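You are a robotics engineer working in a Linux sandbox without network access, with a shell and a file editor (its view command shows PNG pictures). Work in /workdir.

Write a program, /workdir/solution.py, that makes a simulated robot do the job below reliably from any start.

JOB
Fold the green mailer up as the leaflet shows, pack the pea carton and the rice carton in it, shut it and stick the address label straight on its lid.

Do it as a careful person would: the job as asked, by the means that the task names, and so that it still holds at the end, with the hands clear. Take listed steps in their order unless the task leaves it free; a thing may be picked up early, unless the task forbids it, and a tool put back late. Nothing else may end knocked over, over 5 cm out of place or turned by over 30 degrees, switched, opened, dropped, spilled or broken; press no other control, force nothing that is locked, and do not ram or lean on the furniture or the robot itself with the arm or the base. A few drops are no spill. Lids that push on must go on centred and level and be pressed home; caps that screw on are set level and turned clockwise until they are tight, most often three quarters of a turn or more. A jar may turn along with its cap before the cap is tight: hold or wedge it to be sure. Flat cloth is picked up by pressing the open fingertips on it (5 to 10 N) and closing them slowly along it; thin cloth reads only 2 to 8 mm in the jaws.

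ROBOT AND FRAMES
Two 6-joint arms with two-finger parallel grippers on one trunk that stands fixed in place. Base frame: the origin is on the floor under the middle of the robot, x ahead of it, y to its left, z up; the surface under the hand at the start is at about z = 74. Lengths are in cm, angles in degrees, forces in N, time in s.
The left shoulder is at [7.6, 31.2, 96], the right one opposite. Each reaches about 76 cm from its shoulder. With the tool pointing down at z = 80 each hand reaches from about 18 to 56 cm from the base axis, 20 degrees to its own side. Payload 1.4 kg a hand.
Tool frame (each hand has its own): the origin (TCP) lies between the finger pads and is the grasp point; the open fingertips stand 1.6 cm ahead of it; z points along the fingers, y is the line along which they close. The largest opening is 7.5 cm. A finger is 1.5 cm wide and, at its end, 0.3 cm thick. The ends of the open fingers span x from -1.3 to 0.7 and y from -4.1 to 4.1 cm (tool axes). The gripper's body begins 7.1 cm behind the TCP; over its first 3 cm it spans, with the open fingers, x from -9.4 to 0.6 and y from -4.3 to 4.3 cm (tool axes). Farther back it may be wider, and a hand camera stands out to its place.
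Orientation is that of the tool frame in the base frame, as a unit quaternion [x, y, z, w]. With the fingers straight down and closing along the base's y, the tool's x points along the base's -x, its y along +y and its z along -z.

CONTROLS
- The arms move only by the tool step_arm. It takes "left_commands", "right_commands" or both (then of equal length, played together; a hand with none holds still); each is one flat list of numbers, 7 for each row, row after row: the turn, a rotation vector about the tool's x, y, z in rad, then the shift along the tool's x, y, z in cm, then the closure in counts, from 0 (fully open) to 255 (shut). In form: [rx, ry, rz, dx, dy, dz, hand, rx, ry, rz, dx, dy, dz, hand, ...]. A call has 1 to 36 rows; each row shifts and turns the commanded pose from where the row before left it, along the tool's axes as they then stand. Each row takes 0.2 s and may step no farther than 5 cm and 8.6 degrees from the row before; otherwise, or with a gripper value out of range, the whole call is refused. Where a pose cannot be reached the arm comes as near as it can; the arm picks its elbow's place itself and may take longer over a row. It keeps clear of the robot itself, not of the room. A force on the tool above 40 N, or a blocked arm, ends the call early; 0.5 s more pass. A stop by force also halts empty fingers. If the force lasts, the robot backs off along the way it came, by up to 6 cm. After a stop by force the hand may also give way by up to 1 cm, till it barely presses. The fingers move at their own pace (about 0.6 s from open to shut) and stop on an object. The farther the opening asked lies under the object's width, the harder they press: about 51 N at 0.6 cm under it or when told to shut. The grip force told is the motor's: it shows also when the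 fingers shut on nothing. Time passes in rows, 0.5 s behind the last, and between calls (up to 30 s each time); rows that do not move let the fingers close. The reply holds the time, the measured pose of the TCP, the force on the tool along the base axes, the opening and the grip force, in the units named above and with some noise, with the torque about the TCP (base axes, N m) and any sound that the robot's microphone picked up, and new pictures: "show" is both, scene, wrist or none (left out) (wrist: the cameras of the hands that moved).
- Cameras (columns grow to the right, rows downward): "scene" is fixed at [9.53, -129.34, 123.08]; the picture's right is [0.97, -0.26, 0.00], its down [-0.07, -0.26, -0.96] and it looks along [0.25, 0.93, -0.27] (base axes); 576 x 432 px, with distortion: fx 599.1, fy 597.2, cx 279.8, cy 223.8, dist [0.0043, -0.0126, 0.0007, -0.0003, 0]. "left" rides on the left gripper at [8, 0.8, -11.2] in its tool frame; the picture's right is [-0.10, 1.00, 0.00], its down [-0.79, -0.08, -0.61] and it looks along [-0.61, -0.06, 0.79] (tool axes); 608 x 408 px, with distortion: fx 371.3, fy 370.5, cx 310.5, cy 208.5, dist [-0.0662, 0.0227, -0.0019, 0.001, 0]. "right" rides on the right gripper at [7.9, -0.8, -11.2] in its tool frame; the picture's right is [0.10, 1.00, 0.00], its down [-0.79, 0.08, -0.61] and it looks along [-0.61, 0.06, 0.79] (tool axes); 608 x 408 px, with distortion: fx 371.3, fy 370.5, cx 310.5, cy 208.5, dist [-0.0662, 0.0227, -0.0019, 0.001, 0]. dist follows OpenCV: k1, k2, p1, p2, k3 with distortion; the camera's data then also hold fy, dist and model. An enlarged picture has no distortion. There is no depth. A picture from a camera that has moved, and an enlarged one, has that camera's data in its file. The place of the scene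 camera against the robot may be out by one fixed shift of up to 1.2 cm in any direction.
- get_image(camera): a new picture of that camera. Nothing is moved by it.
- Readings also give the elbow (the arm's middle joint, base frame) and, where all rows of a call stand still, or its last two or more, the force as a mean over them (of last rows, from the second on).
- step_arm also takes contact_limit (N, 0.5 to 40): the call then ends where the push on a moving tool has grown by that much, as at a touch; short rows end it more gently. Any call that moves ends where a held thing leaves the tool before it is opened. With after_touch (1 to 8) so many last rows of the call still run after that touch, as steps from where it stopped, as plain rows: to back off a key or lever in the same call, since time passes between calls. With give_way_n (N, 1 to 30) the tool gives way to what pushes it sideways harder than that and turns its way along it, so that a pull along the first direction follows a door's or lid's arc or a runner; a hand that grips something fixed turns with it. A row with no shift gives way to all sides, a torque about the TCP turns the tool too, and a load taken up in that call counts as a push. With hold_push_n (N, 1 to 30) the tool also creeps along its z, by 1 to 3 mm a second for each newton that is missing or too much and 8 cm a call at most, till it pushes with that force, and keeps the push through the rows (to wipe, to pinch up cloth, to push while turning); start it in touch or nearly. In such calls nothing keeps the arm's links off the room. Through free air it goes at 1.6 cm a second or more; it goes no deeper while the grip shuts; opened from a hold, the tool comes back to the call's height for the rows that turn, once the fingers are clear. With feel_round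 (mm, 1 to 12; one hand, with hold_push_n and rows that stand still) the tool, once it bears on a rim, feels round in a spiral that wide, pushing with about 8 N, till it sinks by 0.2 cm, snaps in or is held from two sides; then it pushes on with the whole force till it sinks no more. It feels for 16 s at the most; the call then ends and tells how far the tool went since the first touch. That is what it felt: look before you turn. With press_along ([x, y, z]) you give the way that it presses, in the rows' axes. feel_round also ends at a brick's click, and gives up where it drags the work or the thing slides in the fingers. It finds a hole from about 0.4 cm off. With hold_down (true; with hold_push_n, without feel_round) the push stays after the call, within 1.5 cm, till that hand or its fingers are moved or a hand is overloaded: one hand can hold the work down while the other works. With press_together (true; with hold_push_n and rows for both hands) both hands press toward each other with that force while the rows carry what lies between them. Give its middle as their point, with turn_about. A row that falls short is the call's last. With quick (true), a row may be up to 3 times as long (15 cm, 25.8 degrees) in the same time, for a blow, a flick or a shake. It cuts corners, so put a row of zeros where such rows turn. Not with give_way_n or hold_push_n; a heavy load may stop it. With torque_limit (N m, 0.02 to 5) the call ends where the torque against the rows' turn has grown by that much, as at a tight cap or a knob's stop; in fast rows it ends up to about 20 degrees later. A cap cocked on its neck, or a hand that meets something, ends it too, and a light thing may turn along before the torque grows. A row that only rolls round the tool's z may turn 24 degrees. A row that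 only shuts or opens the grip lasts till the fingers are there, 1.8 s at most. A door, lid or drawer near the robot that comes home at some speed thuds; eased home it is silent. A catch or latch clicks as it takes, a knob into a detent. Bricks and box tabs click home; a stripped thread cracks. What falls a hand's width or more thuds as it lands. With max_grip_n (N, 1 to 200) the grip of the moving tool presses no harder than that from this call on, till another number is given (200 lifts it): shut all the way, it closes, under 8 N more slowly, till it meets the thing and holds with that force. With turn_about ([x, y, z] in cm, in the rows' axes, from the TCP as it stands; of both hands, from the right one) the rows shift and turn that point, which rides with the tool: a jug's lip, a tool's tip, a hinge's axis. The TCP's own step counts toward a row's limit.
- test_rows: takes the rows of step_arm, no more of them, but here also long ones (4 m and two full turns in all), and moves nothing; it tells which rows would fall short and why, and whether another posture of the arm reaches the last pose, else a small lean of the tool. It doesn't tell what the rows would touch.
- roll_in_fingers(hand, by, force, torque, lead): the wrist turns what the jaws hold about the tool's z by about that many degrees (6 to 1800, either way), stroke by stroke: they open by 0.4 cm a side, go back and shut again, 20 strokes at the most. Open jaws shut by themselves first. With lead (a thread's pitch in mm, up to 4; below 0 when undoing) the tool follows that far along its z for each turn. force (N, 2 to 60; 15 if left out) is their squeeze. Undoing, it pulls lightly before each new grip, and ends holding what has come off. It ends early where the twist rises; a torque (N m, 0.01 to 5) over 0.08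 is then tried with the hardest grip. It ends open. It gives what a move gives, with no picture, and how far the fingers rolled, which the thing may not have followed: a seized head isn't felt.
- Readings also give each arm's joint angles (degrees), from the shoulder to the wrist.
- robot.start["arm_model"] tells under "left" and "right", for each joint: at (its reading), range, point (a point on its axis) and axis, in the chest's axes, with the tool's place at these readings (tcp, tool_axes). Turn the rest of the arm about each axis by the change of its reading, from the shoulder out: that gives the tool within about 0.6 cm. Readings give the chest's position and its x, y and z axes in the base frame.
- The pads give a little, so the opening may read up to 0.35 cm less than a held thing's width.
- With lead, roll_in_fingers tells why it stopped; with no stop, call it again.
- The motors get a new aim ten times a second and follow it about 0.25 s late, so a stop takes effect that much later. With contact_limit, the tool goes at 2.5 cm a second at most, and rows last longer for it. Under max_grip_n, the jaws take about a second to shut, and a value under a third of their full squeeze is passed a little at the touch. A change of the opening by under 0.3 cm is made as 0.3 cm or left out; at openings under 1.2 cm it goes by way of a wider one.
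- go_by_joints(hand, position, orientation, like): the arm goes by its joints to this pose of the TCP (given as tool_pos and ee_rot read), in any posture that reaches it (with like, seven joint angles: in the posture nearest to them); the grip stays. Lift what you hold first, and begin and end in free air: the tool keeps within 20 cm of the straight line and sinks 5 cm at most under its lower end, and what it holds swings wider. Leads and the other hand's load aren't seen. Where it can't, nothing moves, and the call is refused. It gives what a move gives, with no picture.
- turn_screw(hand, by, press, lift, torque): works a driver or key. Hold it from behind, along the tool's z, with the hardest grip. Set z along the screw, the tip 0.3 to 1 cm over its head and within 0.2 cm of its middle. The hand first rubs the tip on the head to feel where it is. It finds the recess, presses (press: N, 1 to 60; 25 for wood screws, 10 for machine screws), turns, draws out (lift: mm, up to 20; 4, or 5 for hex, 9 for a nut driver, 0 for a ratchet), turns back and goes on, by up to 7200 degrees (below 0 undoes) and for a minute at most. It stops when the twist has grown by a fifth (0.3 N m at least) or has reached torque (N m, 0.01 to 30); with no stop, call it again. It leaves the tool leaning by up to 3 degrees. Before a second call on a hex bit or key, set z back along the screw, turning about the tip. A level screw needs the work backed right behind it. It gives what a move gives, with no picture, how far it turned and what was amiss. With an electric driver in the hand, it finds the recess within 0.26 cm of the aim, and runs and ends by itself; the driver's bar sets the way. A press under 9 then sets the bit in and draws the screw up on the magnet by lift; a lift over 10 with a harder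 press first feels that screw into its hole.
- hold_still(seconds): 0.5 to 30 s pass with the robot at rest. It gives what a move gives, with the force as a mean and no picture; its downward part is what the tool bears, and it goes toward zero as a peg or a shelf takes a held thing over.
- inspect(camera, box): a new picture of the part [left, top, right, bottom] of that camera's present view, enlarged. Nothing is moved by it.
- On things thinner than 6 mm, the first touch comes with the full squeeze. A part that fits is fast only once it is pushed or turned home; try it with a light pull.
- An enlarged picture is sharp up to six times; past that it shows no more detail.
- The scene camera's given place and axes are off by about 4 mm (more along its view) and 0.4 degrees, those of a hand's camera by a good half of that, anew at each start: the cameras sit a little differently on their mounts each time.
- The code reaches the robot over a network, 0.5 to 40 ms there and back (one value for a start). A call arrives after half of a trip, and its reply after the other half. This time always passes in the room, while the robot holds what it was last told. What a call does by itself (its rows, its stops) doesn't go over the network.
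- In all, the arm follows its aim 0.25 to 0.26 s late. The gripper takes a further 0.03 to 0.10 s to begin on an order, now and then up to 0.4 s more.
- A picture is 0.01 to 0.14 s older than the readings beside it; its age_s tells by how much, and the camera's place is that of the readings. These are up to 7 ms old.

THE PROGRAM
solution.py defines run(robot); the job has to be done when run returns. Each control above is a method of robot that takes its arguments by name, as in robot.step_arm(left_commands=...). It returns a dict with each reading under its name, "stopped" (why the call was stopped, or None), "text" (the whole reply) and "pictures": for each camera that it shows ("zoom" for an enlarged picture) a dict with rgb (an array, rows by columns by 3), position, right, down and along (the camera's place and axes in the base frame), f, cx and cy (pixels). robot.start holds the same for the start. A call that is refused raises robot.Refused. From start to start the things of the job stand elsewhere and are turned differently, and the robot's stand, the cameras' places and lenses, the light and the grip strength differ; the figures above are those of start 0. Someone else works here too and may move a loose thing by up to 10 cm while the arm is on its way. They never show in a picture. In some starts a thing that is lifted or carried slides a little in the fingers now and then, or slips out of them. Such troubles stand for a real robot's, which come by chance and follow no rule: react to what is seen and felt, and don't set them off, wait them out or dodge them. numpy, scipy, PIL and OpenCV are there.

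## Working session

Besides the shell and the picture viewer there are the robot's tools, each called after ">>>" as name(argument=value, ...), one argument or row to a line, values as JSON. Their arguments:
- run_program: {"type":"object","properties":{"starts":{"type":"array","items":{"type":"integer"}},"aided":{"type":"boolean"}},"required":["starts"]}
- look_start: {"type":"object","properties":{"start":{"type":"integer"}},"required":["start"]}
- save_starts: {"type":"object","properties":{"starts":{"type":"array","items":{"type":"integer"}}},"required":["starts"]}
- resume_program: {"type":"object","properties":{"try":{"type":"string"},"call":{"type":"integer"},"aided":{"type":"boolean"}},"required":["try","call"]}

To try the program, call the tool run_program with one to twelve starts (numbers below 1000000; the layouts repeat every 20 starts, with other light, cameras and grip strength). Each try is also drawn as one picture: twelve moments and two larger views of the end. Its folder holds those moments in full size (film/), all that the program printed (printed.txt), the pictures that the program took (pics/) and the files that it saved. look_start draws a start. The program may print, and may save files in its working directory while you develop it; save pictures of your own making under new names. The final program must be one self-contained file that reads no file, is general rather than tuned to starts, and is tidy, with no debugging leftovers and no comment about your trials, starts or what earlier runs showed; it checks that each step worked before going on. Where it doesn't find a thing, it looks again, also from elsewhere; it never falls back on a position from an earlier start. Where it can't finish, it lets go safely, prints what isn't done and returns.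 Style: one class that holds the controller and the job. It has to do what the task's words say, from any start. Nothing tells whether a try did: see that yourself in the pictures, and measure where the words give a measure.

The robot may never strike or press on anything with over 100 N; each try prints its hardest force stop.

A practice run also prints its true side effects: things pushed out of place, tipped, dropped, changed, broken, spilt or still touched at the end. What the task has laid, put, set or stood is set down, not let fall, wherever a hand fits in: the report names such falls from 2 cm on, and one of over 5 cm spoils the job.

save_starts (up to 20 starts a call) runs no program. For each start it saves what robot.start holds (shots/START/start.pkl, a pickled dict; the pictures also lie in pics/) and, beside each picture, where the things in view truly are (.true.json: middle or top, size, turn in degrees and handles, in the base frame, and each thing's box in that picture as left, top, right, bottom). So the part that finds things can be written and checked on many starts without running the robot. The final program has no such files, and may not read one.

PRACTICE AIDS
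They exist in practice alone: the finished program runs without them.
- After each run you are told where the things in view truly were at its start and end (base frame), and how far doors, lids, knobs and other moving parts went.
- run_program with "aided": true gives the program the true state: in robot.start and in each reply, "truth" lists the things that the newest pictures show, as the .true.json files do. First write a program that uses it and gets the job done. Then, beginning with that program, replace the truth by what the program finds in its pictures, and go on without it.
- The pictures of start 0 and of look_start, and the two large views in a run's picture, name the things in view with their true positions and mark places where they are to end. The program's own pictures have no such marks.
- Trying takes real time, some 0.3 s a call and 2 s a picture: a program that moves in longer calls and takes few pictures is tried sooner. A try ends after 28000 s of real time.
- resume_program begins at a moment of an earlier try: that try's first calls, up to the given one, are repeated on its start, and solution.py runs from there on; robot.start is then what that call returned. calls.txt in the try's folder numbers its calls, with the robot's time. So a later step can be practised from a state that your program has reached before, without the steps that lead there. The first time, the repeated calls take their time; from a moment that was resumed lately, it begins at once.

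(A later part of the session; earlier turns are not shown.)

>>> run_program(
  starts=[422,432,436,421,425,427,430,439],
  aided=true,
)

```text
start 422: the program ran to its end; ended at 175 s after 133 calls; force stops 0; side effects: none; picture: runs/124_start422/film.png
truly, at the start (base frame, cm): green mailer middle [48.4, -8.8, 74.1], turned -129.0 degrees; pea carton middle [51.5, 21.0, 76.3], turned -82.0 degrees; green mailer inside top [48.7, -9.1, 74.3], turned -129.0 degrees; rice carton middle [62.4, 22.0, 76.3], turned -89.0 degrees; address label middle [46.7, -54.3, 82.4], turned -76.0 degrees; green mailer right inner wall middle [36.4, -23.5, 74.1], turned to 0.0 degrees (shut 90.0, open 0.0); green mailer right wall top middle [38.2, -21.2, 74.1], turned to 0.0 degrees (shut 90.0, open 0.0); green mailer right outer wall middle [40.1, -18.9, 74.1], turned to 0.0 degrees (shut 90.0, open 0.0); green mailer right front ear middle [33.6, -13.2, 74.1], turned to -0.0 degrees (shut 90.0, open 0.0); green mailer right back ear middle [47.0, -24.2, 74.1], turned to 0.0 degrees (shut 90.0, open 0.0); green mailer front wall middle [41.6, -3.3, 74.1], turned to 0.0 degrees (shut 90.0, open 0.0); green mailer back wall middle [55.2, -14.4, 74.1], turned to -0.0 degrees (shut 90.0, open 0.0); green mailer right lid wing middle [55.0, -28.6, 74.1], turned to 0.0 degrees (shut 90.0, open 0.0); green mailer lid middle [61.9, -19.9, 74.1], turned to 0.0 degrees (shut 90.0, open 0.0); green mailer left front ear middle [49.7, 6.5, 74.1], turned to -0.0 degrees (shut 90.0, open 0.0); green mailer left outer wall middle [56.6, 1.2, 74.1], turned to 0.0 degrees (shut 90.0, open 0.0)
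truly, at the end (base frame, cm): green mailer middle [44.8, -10.1, 74.1], turned -93.0 degrees; pea carton middle [44.4, -13.5, 75.7], turned -3.0 degrees; green mailer inside top [45.2, -10.1, 74.3], turned -93.0 degrees; rice carton middle [44.9, -5.7, 75.7], turned -3.0 degrees; address label middle [46.7, -54.3, 82.4], turned -76.0 degrees; green mailer left inner wall middle [45.6, 8.8, 74.2], turned to 0.2 degrees (shut 90.0, open 0.0); green mailer left wall top middle [45.5, 5.9, 74.2], turned to -0.2 degrees (shut 90.0, open 0.0); green mailer right inner wall middle [43.9, -29.0, 74.2], turned to 0.1 degrees (shut 90.0, open 0.0); green mailer right wall top middle [44.0, -26.0, 74.2], turned to -0.1 degrees (shut 90.0, open 0.0); green mailer left outer wall middle [45.3, 2.9, 74.2], turned to 0.1 degrees (shut 90.0, open 0.0); green mailer left front ear middle [36.7, 3.0, 74.2], turned to 0.1 degrees (shut 90.0, open 0.0); green mailer right outer wall middle [44.2, -23.0, 74.2], turned to 0.1 degrees (shut 90.0, open 0.0); green mailer right front ear middle [35.5, -22.4, 74.2], turned to 0.0 degrees (shut 90.0, open 0.0); green mailer left back ear middle [54.0, 2.2, 74.2], turned to 0.1 degrees (shut 90.0, open 0.0); green mailer right back ear middle [52.8, -23.1, 74.2], turned to 0.0 degrees (shut 90.0, open 0.0); green mailer front wall middle [36.0, -9.7, 74.2], turned to 0.1 degrees (shut 90.0, open 0.0)
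truly, parts that move: green mailer right inner wall turns from 90 (shut) to 0 (open) degrees: 0 at the start, 0 to 0.2 on the way, 0.1 at the end; green mailer right wall top turns from 90 (shut) to 0 (open) degrees: 0 at the start, -0.2 to 0 on the way, -0.1 at the end; green mailer right outer wall turns from 90 (shut) to 0 (open) degrees: 0 at the start, 0 to 0.1 on the way, 0.1 at the end; green mailer right front ear turns from 90 (shut) to 0 (open) degrees: -0 at the start, -0 to -0 on the way, 0 at the end; green mailer right back ear turns from 90 (shut) to 0 (open) degrees: 0 at the start, 0 to 0 on the way, 0 at the end; green mailer front wall turns from 90 (shut) to 0 (open) degrees: 0 at the start, 0 to 0.1 on the way, 0.1 at the end; green mailer back wall turns from 90 (shut) to 0 (open) degrees: -0 at the start, -0 to -0 on the way, 0 at the end; green mailer right lid wing turns from 90 (shut) to 0 (open) degrees: 0 at the start, 0 to 0 on the way, 0 at the end
FAILED place_blank 0 57

start 432: the program ran to its end; ended at 160 s after 123 calls; force stops 0; side effects: none; picture: runs/124_start432/film.png
truly, at the start (base frame, cm): green mailer middle [47.8, -8.0, 74.1], turned -114.0 degrees; pea carton middle [52.0, 28.8, 76.3], turned -85.0 degrees; green mailer inside top [48.2, -8.2, 74.3], turned -114.0 degrees; rice carton middle [63.0, 29.1, 76.3], turned -92.0 degrees; address label middle [48.2, -39.6, 82.4], turned -85.0 degrees; green mailer right wall top middle [41.4, -22.6, 74.1], turned to 0.0 degrees (shut 90.0, open 0.0); green mailer right front ear middle [34.8, -16.1, 74.1], turned to -0.0 degrees (shut 90.0, open 0.0); green mailer right inner wall middle [40.2, -25.3, 74.1], turned to 0.0 degrees (shut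 90.0, open 0.0); green mailer right outer wall middle [42.6, -19.9, 74.1], turned to 0.0 degrees (shut 90.0, open 0.0); green mailer right back ear middle [50.6, -23.1, 74.1], turned to 0.0 degrees (shut 90.0, open 0.0); green mailer front wall middle [39.8, -4.5, 74.1], turned to 0.0 degrees (shut 90.0, open 0.0); label feeder middle [51.8, -39.3, 78.6], turned -85.0 degrees; green mailer back wall middle [55.9, -11.6, 74.1], turned to -0.0 degrees (shut 90.0, open 0.0); green mailer right lid wing middle [59.5, -25.3, 74.1], turned to 0.0 degrees (shut 90.0, open 0.0); parcel label board middle [56.7, -38.9, 75.9], turned -85.0 degrees; green mailer lid middle [63.8, -15.1, 74.1], turned to -0.0 degrees (shut 90.0, open 0.0)
truly, at the end (base frame, cm): green mailer middle [43.7, -4.7, 74.1], turned -90.0 degrees; pea carton middle [43.4, -8.5, 75.7], turned -1.0 degrees; green mailer inside top [44.1, -4.7, 74.3], turned -90.0 degrees; rice carton middle [43.1, -0.6, 75.7], turned 179.0 degrees; address label middle [48.2, -39.6, 82.4], turned -85.0 degrees; green mailer right inner wall middle [43.6, -23.6, 74.2], turned to 0.1 degrees (shut 90.0, open 0.0); green mailer left inner wall middle [43.8, 14.2, 74.2], turned to 0.2 degrees (shut 90.0, open 0.0); green mailer left wall top middle [43.8, 11.3, 74.2], turned to -0.2 degrees (shut 90.0, open 0.0); green mailer right wall top middle [43.6, -20.7, 74.2], turned to -0.1 degrees (shut 90.0, open 0.0); green mailer left outer wall middle [43.8, 8.3, 74.2], turned to 0.0 degrees (shut 90.0, open 0.0); green mailer right outer wall middle [43.6, -17.7, 74.2], turned to 0.1 degrees (shut 90.0, open 0.0); green mailer left front ear middle [35.1, 8.0, 74.2], turned to 0.0 degrees (shut 90.0, open 0.0); green mailer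 right front ear middle [34.9, -17.4, 74.2], turned to 0.0 degrees (shut 90.0, open 0.0); green mailer right back ear middle [52.3, -17.5, 74.2], turned to 0.0 degrees (shut 90.0, open 0.0); green mailer left back ear middle [52.4, 7.9, 74.2], turned to 0.0 degrees (shut 90.0, open 0.0); label feeder middle [51.8, -39.3, 78.6], turned -85.0 degrees
truly, parts that move: green mailer right wall top turns from 90 (shut) to 0 (open) degrees: 0 at the start, -0.2 to 0 on the way, -0.1 at the end; green mailer right front ear turns from 90 (shut) to 0 (open) degrees: -0 at the start, -0 to -0 on the way, 0 at the end; green mailer right inner wall turns from 90 (shut) to 0 (open) degrees: 0 at the start, 0 to 0.3 on the way, 0.1 at the end; green mailer right outer wall turns from 90 (shut) to 0 (open) degrees: 0 at the start, 0 to 0.1 on the way, 0.1 at the end; green mailer right back ear turns from 90 (shut) to 0 (open) degrees: 0 at the start, 0 to 0 on the way, 0 at the end; green mailer front wall turns from 90 (shut) to 0 (open) degrees: 0 at the start, 0 to 0 on the way, 0 at the end; green mailer back wall turns from 90 (shut) to 0 (open) degrees: -0 at the start, -0 to -0 on the way, -0 at the end; green mailer right lid wing turns from 90 (shut) to 0 (open) degrees: 0 at the start, 0 to 0 on the way, 0 at the end
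FAILED place_blank 0 53

start 436: the program ran to its end; ended at 154 s after 121 calls; force stops 0; side effects: none; picture: runs/124_start436/film.png
truly, at the start (base frame, cm): green mailer middle [42.4, -5.3, 74.1], turned -112.0 degrees; pea carton middle [46.8, 26.4, 76.3], turned -91.0 degrees; green mailer inside top [42.8, -5.5, 74.3], turned -112.0 degrees; rice carton middle [57.8, 25.7, 76.3], turned -98.0 degrees; address label middle [42.6, -47.6, 82.4], turned -83.0 degrees; green mailer right front ear middle [29.6, -13.8, 74.1], turned to -0.0 degrees (shut 90.0, open 0.0); green mailer left front ear middle [39.2, 9.7, 74.1], turned to -0.0 degrees (shut 90.0, open 0.0); green mailer right outer wall middle [37.5, -17.4, 74.1], turned to 0.0 degrees (shut 90.0, open 0.0); green mailer right wall top middle [36.4, -20.1, 74.1], turned to 0.0 degrees (shut 90.0, open 0.0); green mailer right inner wall middle [35.3, -22.9, 74.1], turned to 0.0 degrees (shut 90.0, open 0.0); green mailer front wall middle [34.3, -2.0, 74.1], turned to 0.0 degrees (shut 90.0, open 0.0); green mailer left outer wall middle [47.4, 6.7, 74.1], turned to 0.0 degrees (shut 90.0, open 0.0); green mailer left wall top middle [48.5, 9.4, 74.1], turned to 0.0 degrees (shut 90.0, open 0.0); green mailer right back ear middle [45.7, -20.4, 74.1], turned to 0.0 degrees (shut 90.0, open 0.0); green mailer left inner wall middle [49.6, 12.2, 74.1], turned to 0.0 degrees (shut 90.0, open 0.0); green mailer back wall middle [50.6, -8.7, 74.1], turned to -0.0 degrees (shut 90.0, open 0.0)
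truly, at the end (base frame, cm): green mailer middle [38.7, -6.9, 74.1], turned -90.0 degrees; pea carton middle [38.6, -10.6, 75.7], turned -1.0 degrees; green mailer inside top [39.1, -6.9, 74.3], turned -90.0 degrees; rice carton middle [38.5, -2.8, 75.7], turned 179.0 degrees; address label middle [42.6, -47.6, 82.4], turned -83.0 degrees; green mailer right inner wall middle [38.7, -25.9, 74.2], turned to 0.2 degrees (shut 90.0, open 0.0); green mailer right wall top middle [38.7, -22.9, 74.2], turned to -0.2 degrees (shut 90.0, open 0.0); green mailer left inner wall middle [38.7, 12.0, 74.2], turned to 0.2 degrees (shut 90.0, open 0.0); green mailer left wall top middle [38.7, 9.0, 74.2], turned to -0.2 degrees (shut 90.0, open 0.0); green mailer right outer wall middle [38.7, -19.9, 74.2], turned to 0.2 degrees (shut 90.0, open 0.0); green mailer left outer wall middle [38.7, 6.1, 74.2], turned to 0.0 degrees (shut 90.0, open 0.0); green mailer right front ear middle [30.0, -19.6, 74.2], turned to 0.1 degrees (shut 90.0, open 0.0); green mailer left front ear middle [30.0, 5.8, 74.2], turned to 0.0 degrees (shut 90.0, open 0.0); green mailer right back ear middle [47.4, -19.7, 74.2], turned to 0.1 degrees (shut 90.0, open 0.0); green mailer left back ear middle [47.4, 5.8, 74.2], turned to 0.0 degrees (shut 90.0, open 0.0); green mailer front wall middle [29.9, -6.9, 74.2], turned to 0.1 degrees (shut 90.0, open 0.0)
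truly, parts that move: green mailer right front ear turns from 90 (shut) to 0 (open) degrees: -0 at the start, -0 to 0.1 on the way, 0.1 at the end; green mailer left front ear turns from 90 (shut) to 0 (open) degrees: -0 at the start, -0 to -0 on the way, 0 at the end; green mailer right outer wall turns from 90 (shut) to 0 (open) degrees: 0 at the start, 0 to 0.2 on the way, 0.2 at the end; green mailer right wall top turns from 90 (shut) to 0 (open) degrees: 0 at the start, -0.2 to 0 on the way, -0.2 at the end; green mailer right inner wall turns from 90 (shut) to 0 (open) degrees: 0 at the start, 0 to 0.2 on the way, 0.2 at the end; green mailer front wall turns from 90 (shut) to 0 (open) degrees: 0 at the start, 0 to 0.1 on the way, 0.1 at the end; green mailer left outer wall turns from 90 (shut) to 0 (open) degrees: 0 at the start, 0 to 0 on the way, 0 at the end; green mailer left wall top turns from 90 (shut) to 0 (open) degrees: 0 at the start, -0.3 to 0 on the way, -0.2 at the end
FAILED place_blank 0 51

start 421: the program ran to its end; ended at 128 s after 101 calls; force stops 0; side effects: none; picture: runs/124_start421/film.png
truly, at the start (base frame, cm): green mailer middle [41.4, -4.9, 74.1], turned -72.0 degrees; pea carton middle [39.9, 32.5, 76.3], turned -87.0 degrees; green mailer inside top [41.7, -4.8, 74.3], turned -72.0 degrees; rice carton middle [50.9, 32.5, 76.3], turned -94.0 degrees; address label middle [38.3, -44.3, 82.4], turned -71.0 degrees; green mailer left inner wall middle [35.7, 13.2, 74.1], turned to 0.0 degrees (shut 90.0, open 0.0); green mailer left wall top middle [36.5, 10.4, 74.1], turned to 0.0 degrees (shut 90.0, open 0.0); green mailer front wall middle [33.0, -7.5, 74.1], turned to 0.0 degrees (shut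 90.0, open 0.0); green mailer left outer wall middle [37.4, 7.5, 74.1], turned to 0.0 degrees (shut 90.0, open 0.0); green mailer left front ear middle [29.3, 4.6, 74.1], turned to -0.0 degrees (shut 90.0, open 0.0); green mailer right front ear middle [36.9, -19.6, 74.1], turned to -0.0 degrees (shut 90.0, open 0.0); green mailer left back ear middle [45.8, 9.8, 74.1], turned to 0.0 degrees (shut 90.0, open 0.0); green mailer right outer wall middle [45.3, -17.3, 74.1], turned to 0.0 degrees (shut 90.0, open 0.0); green mailer right wall top middle [46.2, -20.1, 74.1], turned to 0.0 degrees (shut 90.0, open 0.0); green mailer right inner wall middle [47.1, -22.9, 74.1], turned to 0.0 degrees (shut 90.0, open 0.0); green mailer back wall middle [49.8, -2.2, 74.1], turned to -0.0 degrees (shut 90.0, open 0.0)
truly, at the end (base frame, cm): green mailer middle [39.5, -1.7, 74.1], turned -87.0 degrees; pea carton middle [39.9, -5.1, 75.7], turned -178.0 degrees; green mailer inside top [39.9, -1.7, 74.3], turned -87.0 degrees; rice carton middle [39.4, 2.6, 75.7], turned -178.0 degrees; address label middle [38.3, -44.3, 82.4], turned -71.0 degrees; green mailer left inner wall middle [38.6, 17.2, 74.2], turned to 0.2 degrees (shut 90.0, open 0.0); green mailer right inner wall middle [40.3, -20.6, 74.2], turned to 0.3 degrees (shut 90.0, open 0.0); green mailer left wall top middle [38.8, 14.3, 74.2], turned to -0.1 degrees (shut 90.0, open 0.0); green mailer right wall top middle [40.2, -17.6, 74.2], turned to -0.2 degrees (shut 90.0, open 0.0); green mailer left outer wall middle [38.9, 11.3, 74.2], turned to 0.1 degrees (shut 90.0, open 0.0); green mailer right outer wall middle [40.0, -14.7, 74.2], turned to 0.1 degrees (shut 90.0, open 0.0); green mailer left front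 ear middle [30.2, 10.6, 74.2], turned to 0.0 degrees (shut 90.0, open 0.0); green mailer right front ear middle [31.4, -14.7, 74.2], turned to 0.0 degrees (shut 90.0, open 0.0); green mailer left back ear middle [47.6, 11.4, 74.2], turned to 0.0 degrees (shut 90.0, open 0.0); green mailer right back ear middle [48.7, -14.0, 74.2], turned to 0.0 degrees (shut 90.0, open 0.0); parcel goods board middle [45.4, 32.5, 75.9], turned -90.0 degrees
truly, parts that move: green mailer left inner wall turns from 90 (shut) to 0 (open) degrees: 0 at the start, 0 to 0.2 on the way, 0.2 at the end; green mailer left wall top turns from 90 (shut) to 0 (open) degrees: 0 at the start, -0.2 to 0 on the way, -0.1 at the end; green mailer front wall turns from 90 (shut) to 0 (open) degrees: 0 at the start, 0 to 0.2 on the way, 0.2 at the end; green mailer left outer wall turns from 90 (shut) to 0 (open) degrees: 0 at the start, 0 to 0.1 on the way, 0.1 at the end; green mailer left front ear turns from 90 (shut) to 0 (open) degrees: -0 at the start, -0 to -0 on the way, 0 at the end; green mailer right front ear turns from 90 (shut) to 0 (open) degrees: -0 at the start, -0 to -0 on the way, 0 at the end; green mailer left back ear turns from 90 (shut) to 0 (open) degrees: 0 at the start, 0 to 0 on the way, 0 at the end; green mailer right outer wall turns from 90 (shut) to 0 (open) degrees: 0 at the start, 0 to 0.1 on the way, 0.1 at the end

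start 425: the program ran to its end; ended at 136 s after 115 calls; force stops 0; side effects: none; picture: runs/124_start425/film.png
truly, at the start (base frame, cm): green mailer middle [43.8, 0.2, 74.1], turned -121.0 degrees; pea carton middle [38.6, 35.6, 76.3], turned -95.0 degrees; green mailer inside top [44.2, 0.0, 74.3], turned -121.0 degrees; rice carton middle [49.5, 34.0, 76.3], turned -102.0 degrees; address label middle [40.7, -31.2, 82.4], turned -94.0 degrees; green mailer right wall top middle [35.6, -13.5, 74.1], turned to 0.0 degrees (shut 90.0, open 0.0); green mailer right inner wall middle [34.0, -16.0, 74.1], turned to 0.0 degrees (shut 90.0, open 0.0); green mailer right outer wall middle [37.1, -10.9, 74.1], turned to 0.0 degrees (shut 90.0, open 0.0); green mailer right front ear middle [29.8, -6.2, 74.1], turned to -0.0 degrees (shut 90.0, open 0.0); green mailer left front ear middle [43.0, 15.6, 74.1], turned to -0.0 degrees (shut 90.0, open 0.0); green mailer right back ear middle [44.7, -15.1, 74.1], turned to 0.0 degrees (shut 90.0, open 0.0); parcel goods board middle [44.1, 34.8, 75.9], turned -98.0 degrees; green mailer front wall middle [36.3, 4.8, 74.1], turned to 0.0 degrees (shut 90.0, open 0.0); label feeder middle [44.3, -31.5, 78.6], turned -94.0 degrees; green mailer left wall top middle [52.1, 13.9, 74.1], turned to 0.0 degrees (shut 90.0, open 0.0); green mailer left outer wall middle [50.6, 11.3, 74.1], turned to 0.0 degrees (shut 90.0, open 0.0)
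truly, at the end (base frame, cm): green mailer middle [39.4, 2.1, 74.1], turned -91.0 degrees; pea carton middle [39.4, -1.2, 75.7], turned 179.0 degrees; green mailer inside top [39.8, 2.1, 74.3], turned -91.0 degrees; rice carton middle [39.3, 6.6, 75.7], turned 178.0 degrees; address label middle [40.7, -31.2, 82.4], turned -94.0 degrees; green mailer right inner wall middle [39.1, -16.8, 74.2], turned to 0.3 degrees (shut 90.0, open 0.0); green mailer right wall top middle [39.1, -13.9, 74.2], turned to -0.2 degrees (shut 90.0, open 0.0); green mailer left inner wall middle [39.7, 21.0, 74.2], turned to 0.2 degrees (shut 90.0, open 0.0); green mailer left wall top middle [39.6, 18.1, 74.2], turned to -0.2 degrees (shut 90.0, open 0.0); green mailer right outer wall middle [39.2, -10.9, 74.2], turned to 0.1 degrees (shut 90.0, open 0.0); green mailer left outer wall middle [39.6, 15.1, 74.2], turned to 0.1 degrees (shut 90.0, open 0.0); green mailer right front ear middle [30.5, -10.5, 74.2], turned to 0.0 degrees (shut 90.0, open 0.0); green mailer left front ear middle [30.9, 15.0, 74.2], turned to 0.0 degrees (shut 90.0, open 0.0); label feeder middle [44.3, -31.5, 78.6], turned -94.0 degrees; green mailer right back ear middle [47.8, -10.7, 74.2], turned to 0.0 degrees (shut 90.0, open 0.0); green mailer left back ear middle [48.3, 14.7, 74.2], turned to 0.0 degrees (shut 90.0, open 0.0)
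truly, parts that move: green mailer right wall top turns from 90 (shut) to 0 (open) degrees: 0 at the start, -0.2 to 0 on the way, -0.2 at the end; green mailer right inner wall turns from 90 (shut) to 0 (open) degrees: 0 at the start, 0 to 0.3 on the way, 0.3 at the end; green mailer right outer wall turns from 90 (shut) to 0 (open) degrees: 0 at the start, 0 to 0.1 on the way, 0.1 at the end; green mailer right front ear turns from 90 (shut) to 0 (open) degrees: -0 at the start, -0 to -0 on the way, 0 at the end; green mailer left front ear turns from 90 (shut) to 0 (open) degrees: -0 at the start, -0 to -0 on the way, 0 at the end; green mailer right back ear turns from 90 (shut) to 0 (open) degrees: 0 at the start, 0 to 0 on the way, 0 at the end; green mailer front wall turns from 90 (shut) to 0 (open) degrees: 0 at the start, 0 to 0.1 on the way, 0.1 at the end; green mailer left wall top turns from 90 (shut) to 0 (open) degrees: 0 at the start, -0.3 to 0 on the way, -0.2 at the end
FAILED place_blank 0 54

start 427: the program ran to its end; ended at 168 s after 140 calls; force stops 0; side effects: none; picture: runs/124_start427/film.png
truly, at the start (base frame, cm): green mailer middle [35.3, -3.7, 74.1], turned -147.0 degrees; pea carton middle [40.9, 38.5, 76.3], turned 138.0 degrees; green mailer inside top [35.5, -4.1, 74.3], turned -147.0 degrees; rice carton middle [33.2, 30.7, 76.3], turned 131.0 degrees; address label middle [36.1, -44.1, 82.4], turned -85.0 degrees; green mailer right back ear middle [29.3, -17.9, 74.1], turned to 0.0 degrees (shut 90.0, open 0.0); green mailer right outer wall middle [24.4, -10.8, 74.1], turned to 0.0 degrees (shut 90.0, open 0.0); green mailer back wall middle [40.1, -11.2, 74.1], turned to -0.0 degrees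 (shut 90.0, open 0.0); green mailer right wall top middle [21.9, -12.4, 74.1], turned to 0.0 degrees (shut 90.0, open 0.0); green mailer front wall middle [30.6, 3.6, 74.1], turned to 0.0 degrees (shut 90.0, open 0.0); green mailer left front ear middle [41.3, 10.4, 74.1], turned to -0.0 degrees (shut 90.0, open 0.0); green mailer right lid wing middle [35.5, -24.6, 74.1], turned to 0.0 degrees (shut 90.0, open 0.0); green mailer lid middle [44.8, -18.4, 74.1], turned to 0.0 degrees (shut 90.0, open 0.0); green mailer left outer wall middle [46.3, 3.3, 74.1], turned to 0.0 degrees (shut 90.0, open 0.0); parcel goods board middle [37.0, 34.6, 75.9], turned 135.0 degrees; green mailer left wall top middle [48.8, 4.9, 74.1], turned to 0.0 degrees (shut 90.0, open 0.0)
truly, at the end (base frame, cm): green mailer middle [37.7, -9.3, 74.1], turned -93.0 degrees; pea carton middle [37.7, -12.9, 75.7], turned 177.0 degrees; green mailer inside top [38.1, -9.3, 74.3], turned -93.0 degrees; rice carton middle [37.6, -5.2, 75.7], turned 176.0 degrees; address label middle [36.1, -44.1, 82.4], turned -85.0 degrees; green mailer left inner wall middle [38.7, 9.6, 74.2], turned to 0.3 degrees (shut 90.0, open 0.0); green mailer right inner wall middle [36.7, -28.2, 74.2], turned to 0.3 degrees (shut 90.0, open 0.0); green mailer left wall top middle [38.6, 6.7, 74.2], turned to -0.2 degrees (shut 90.0, open 0.0); green mailer right wall top middle [36.8, -25.3, 74.2], turned to -0.3 degrees (shut 90.0, open 0.0); green mailer left outer wall middle [38.4, 3.7, 74.2], turned to 0.1 degrees (shut 90.0, open 0.0); green mailer right outer wall middle [37.0, -22.3, 74.2], turned to 0.0 degrees (shut 90.0, open 0.0); green mailer left front ear middle [29.7, 3.9, 74.2], turned to 0.1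 degrees (shut 90.0, open 0.0); green mailer right front ear middle [28.3, -21.5, 74.2], turned to 0.0 degrees (shut 90.0, open 0.0); label feeder middle [39.8, -43.8, 78.6], turned -85.0 degrees; green mailer left back ear middle [47.1, 2.9, 74.2], turned to 0.1 degrees (shut 90.0, open 0.0); green mailer right back ear middle [45.7, -22.5, 74.2], turned to 0.1 degrees (shut 90.0, open 0.0)
truly, parts that move: green mailer right back ear turns from 90 (shut) to 0 (open) degrees: 0 at the start, 0 to 0.1 on the way, 0.1 at the end; green mailer right outer wall turns from 90 (shut) to 0 (open) degrees: 0 at the start, 0 to 0 on the way, 0 at the end; green mailer back wall turns from 90 (shut) to 0 (open) degrees: -0 at the start, -0 to -0 on the way, 0 at the end; green mailer right wall top turns from 90 (shut) to 0 (open) degrees: 0 at the start, -0.3 to 0 on the way, -0.3 at the end; green mailer front wall turns from 90 (shut) to 0 (open) degrees: 0 at the start, 0 to 0.2 on the way, 0.1 at the end; green mailer left front ear turns from 90 (shut) to 0 (open) degrees: -0 at the start, -0 to 0.1 on the way, 0.1 at the end; green mailer right lid wing turns from 90 (shut) to 0 (open) degrees: 0 at the start, 0 to 0 on the way, 0 at the end; green mailer lid turns from 90 (shut) to 0 (open) degrees: 0 at the start, 0 to 0 on the way, 0 at the end
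FAILED pack r 0 103
FAILED pack r 1 118

start 430: the program ran to its end; ended at 126 s after 101 calls; force stops 0; side effects: none; picture: runs/124_start430/film.png
truly, at the start (base frame, cm): green mailer middle [40.4, -1.9, 74.1], turned -114.0 degrees; pea carton middle [37.6, 34.1, 76.3], turned -84.0 degrees; green mailer inside top [40.8, -2.1, 74.3], turned -114.0 degrees; rice carton middle [48.6, 34.7, 76.3], turned -91.0 degrees; address label middle [40.6, -35.3, 82.4], turned -80.0 degrees; green mailer right front ear middle [27.4, -10.1, 74.1], turned to -0.0 degrees (shut 90.0, open 0.0); green mailer right outer wall middle [35.2, -13.9, 74.1], turned to 0.0 degrees (shut 90.0, open 0.0); green mailer right wall top middle [34.0, -16.6, 74.1], turned to 0.0 degrees (shut 90.0, open 0.0); green mailer right inner wall middle [32.9, -19.3, 74.1], turned to 0.0 degrees (shut 90.0, open 0.0); green mailer front wall middle [32.4, 1.6, 74.1], turned to 0.0 degrees (shut 90.0, open 0.0); green mailer right back ear middle [43.3, -17.1, 74.1], turned to 0.0 degrees (shut 90.0, open 0.0); green mailer left front ear middle [37.5, 13.2, 74.1], turned to -0.0 degrees (shut 90.0, open 0.0); green mailer back wall middle [48.5, -5.5, 74.1], turned to -0.0 degrees (shut 90.0, open 0.0); green mailer left outer wall middle [45.6, 10.0, 74.1], turned to 0.0 degrees (shut 90.0, open 0.0); green mailer left wall top middle [46.8, 12.7, 74.1], turned to 0.0 degrees (shut 90.0, open 0.0); green mailer left inner wall middle [48.0, 15.4, 74.1], turned to 0.0 degrees (shut 90.0, open 0.0)
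truly, at the end (base frame, cm): green mailer middle [39.2, 0.0, 74.1], turned -92.0 degrees; pea carton middle [38.9, -3.4, 75.7], turned 177.0 degrees; green mailer inside top [39.6, 0.0, 74.3], turned -92.0 degrees; rice carton middle [39.2, 4.4, 75.7], turned 176.0 degrees; address label middle [40.6, -35.3, 82.4], turned -80.0 degrees; green mailer right inner wall middle [38.4, -18.9, 74.2], turned to 0.3 degrees (shut 90.0, open 0.0); green mailer right wall top middle [38.6, -16.0, 74.2], turned to -0.3 degrees (shut 90.0, open 0.0); green mailer left inner wall middle [40.0, 18.9, 74.2], turned to 0.2 degrees (shut 90.0, open 0.0); green mailer left wall top middle [39.9, 16.0, 74.2], turned to -0.2 degrees (shut 90.0, open 0.0); green mailer right outer wall middle [38.7, -13.0, 74.2], turned to 0.1 degrees (shut 90.0, open 0.0); green mailer left outer wall middle [39.8, 13.0, 74.2], turned to 0.0 degrees (shut 90.0, open 0.0); green mailer right front ear middle [30.0, -12.3, 74.2], turned to 0.0 degrees (shut 90.0, open 0.0); green mailer left front ear middle [31.1, 13.1, 74.2], turned to 0.0 degrees (shut 90.0, open 0.0); label feeder middle [44.3, -34.7, 78.6], turned -80.0 degrees; green mailer right back ear middle [47.4, -13.0, 74.2], turned to 0.0 degrees (shut 90.0, open 0.0); green mailer left back ear middle [48.4, 12.4, 74.2], turned to 0.0 degrees (shut 90.0, open 0.0)
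truly, parts that move: green mailer right front ear turns from 90 (shut) to 0 (open) degrees: -0 at the start, -0 to -0 on the way, 0 at the end; green mailer right outer wall turns from 90 (shut) to 0 (open) degrees: 0 at the start, 0 to 0.1 on the way, 0.1 at the end; green mailer right wall top turns from 90 (shut) to 0 (open) degrees: 0 at the start, -0.3 to 0 on the way, -0.3 at the end; green mailer right inner wall turns from 90 (shut) to 0 (open) degrees: 0 at the start, 0 to 0.3 on the way, 0.3 at the end; green mailer front wall turns from 90 (shut) to 0 (open) degrees: 0 at the start, 0 to 0.1 on the way, 0.1 at the end; green mailer right back ear turns from 90 (shut) to 0 (open) degrees: 0 at the start, 0 to 0 on the way, 0 at the end; green mailer left front ear turns from 90 (shut) to 0 (open) degrees: -0 at the start, -0 to -0 on the way, 0 at the end; green mailer back wall turns from 90 (shut) to 0 (open) degrees: -0 at the start, -0 to -0 on the way, 0 at the end

start 439: the program ran to its end; ended at 165 s after 131 calls; force stops 0; side effects: none; picture: runs/124_start439/film.png
truly, at the start (base frame, cm): green mailer middle [38.3, 8.2, 74.1], turned -87.0 degrees; pea carton middle [39.3, 53.1, 76.3], turned -167.0 degrees; green mailer inside top [38.7, 8.2, 74.3], turned -87.0 degrees; rice carton middle [41.1, 42.3, 76.3], turned -174.0 degrees; address label middle [36.8, -31.3, 82.4], turned -93.0 degrees; green mailer right front ear middle [30.4, -5.0, 74.1], turned to -0.0 degrees (shut 90.0, open 0.0); green mailer front wall middle [29.5, 7.7, 74.1], turned to 0.0 degrees (shut 90.0, open 0.0); green mailer left front ear middle [28.9, 20.3, 74.1], turned to -0.0 degrees (shut 90.0, open 0.0); green mailer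 right outer wall middle [39.1, -4.8, 74.1], turned to 0.0 degrees (shut 90.0, open 0.0); green mailer left inner wall middle [37.2, 27.1, 74.1], turned to 0.0 degrees (shut 90.0, open 0.0); green mailer left wall top middle [37.4, 24.1, 74.1], turned to 0.0 degrees (shut 90.0, open 0.0); green mailer right wall top middle [39.2, -7.8, 74.1], turned to 0.0 degrees (shut 90.0, open 0.0); green mailer left outer wall middle [37.5, 21.2, 74.1], turned to 0.0 degrees (shut 90.0, open 0.0); green mailer right inner wall middle [39.4, -10.7, 74.1], turned to 0.0 degrees (shut 90.0, open 0.0); green mailer left back ear middle [46.2, 21.4, 74.1], turned to 0.0 degrees (shut 90.0, open 0.0); green mailer right back ear middle [47.7, -4.0, 74.1], turned to 0.0 degrees (shut 90.0, open 0.0)
truly, at the end (base frame, cm): green mailer middle [39.2, 3.3, 74.1], turned -90.0 degrees; pea carton middle [39.1, -0.4, 75.7], turned 180.0 degrees; green mailer inside top [39.6, 3.3, 74.3], turned -90.0 degrees; rice carton middle [38.9, 7.7, 75.7], turned -180.0 degrees; address label middle [36.8, -31.3, 82.4], turned -93.0 degrees; green mailer right inner wall middle [39.2, -15.7, 74.2], turned to 0.2 degrees (shut 90.0, open 0.0); green mailer right wall top middle [39.2, -12.7, 74.2], turned to -0.2 degrees (shut 90.0, open 0.0); green mailer left inner wall middle [39.2, 22.2, 74.2], turned to 0.2 degrees (shut 90.0, open 0.0); green mailer left wall top middle [39.2, 19.3, 74.2], turned to -0.2 degrees (shut 90.0, open 0.0); green mailer right outer wall middle [39.2, -9.7, 74.2], turned to 0.1 degrees (shut 90.0, open 0.0); green mailer left outer wall middle [39.2, 16.3, 74.2], turned to 0.1 degrees (shut 90.0, open 0.0); green mailer right front ear middle [30.6, -9.5, 74.2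], turned to 0.2 degrees (shut 90.0, open 0.0); green mailer left front ear middle [30.5, 16.0, 74.2], turned to 0.1 degrees (shut 90.0, open 0.0); label feeder middle [40.5, -31.5, 78.6], turned -93.0 degrees; green mailer right back ear middle [47.9, -9.4, 74.2], turned to 0.1 degrees (shut 90.0, open 0.0); green mailer left back ear middle [47.9, 16.0, 74.2], turned to 0.1 degrees (shut 90.0, open 0.0)
truly, parts that move: green mailer right front ear turns from 90 (shut) to 0 (open) degrees: -0 at the start, -0 to 0.2 on the way, 0.2 at the end; green mailer front wall turns from 90 (shut) to 0 (open) degrees: 0 at the start, 0 to 0.1 on the way, 0.1 at the end; green mailer left front ear turns from 90 (shut) to 0 (open) degrees: -0 at the start, -0 to 0.1 on the way, 0.1 at the end; green mailer right outer wall turns from 90 (shut) to 0 (open) degrees: 0 at the start, 0 to 0.1 on the way, 0.1 at the end; green mailer left inner wall turns from 90 (shut) to 0 (open) degrees: 0 at the start, 0 to 0.3 on the way, 0.2 at the end; green mailer left wall top turns from 90 (shut) to 0 (open) degrees: 0 at the start, -0.3 to 0 on the way, -0.2 at the end; green mailer right wall top turns from 90 (shut) to 0 (open) degrees: 0 at the start, -0.3 to 0 on the way, -0.2 at the end; green mailer left outer wall turns from 90 (shut) to 0 (open) degrees: 0 at the start, 0 to 0.1 on the way, 0.1 at the end
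FAILED place_blank 0 47
FAILED pack p 0 81
```

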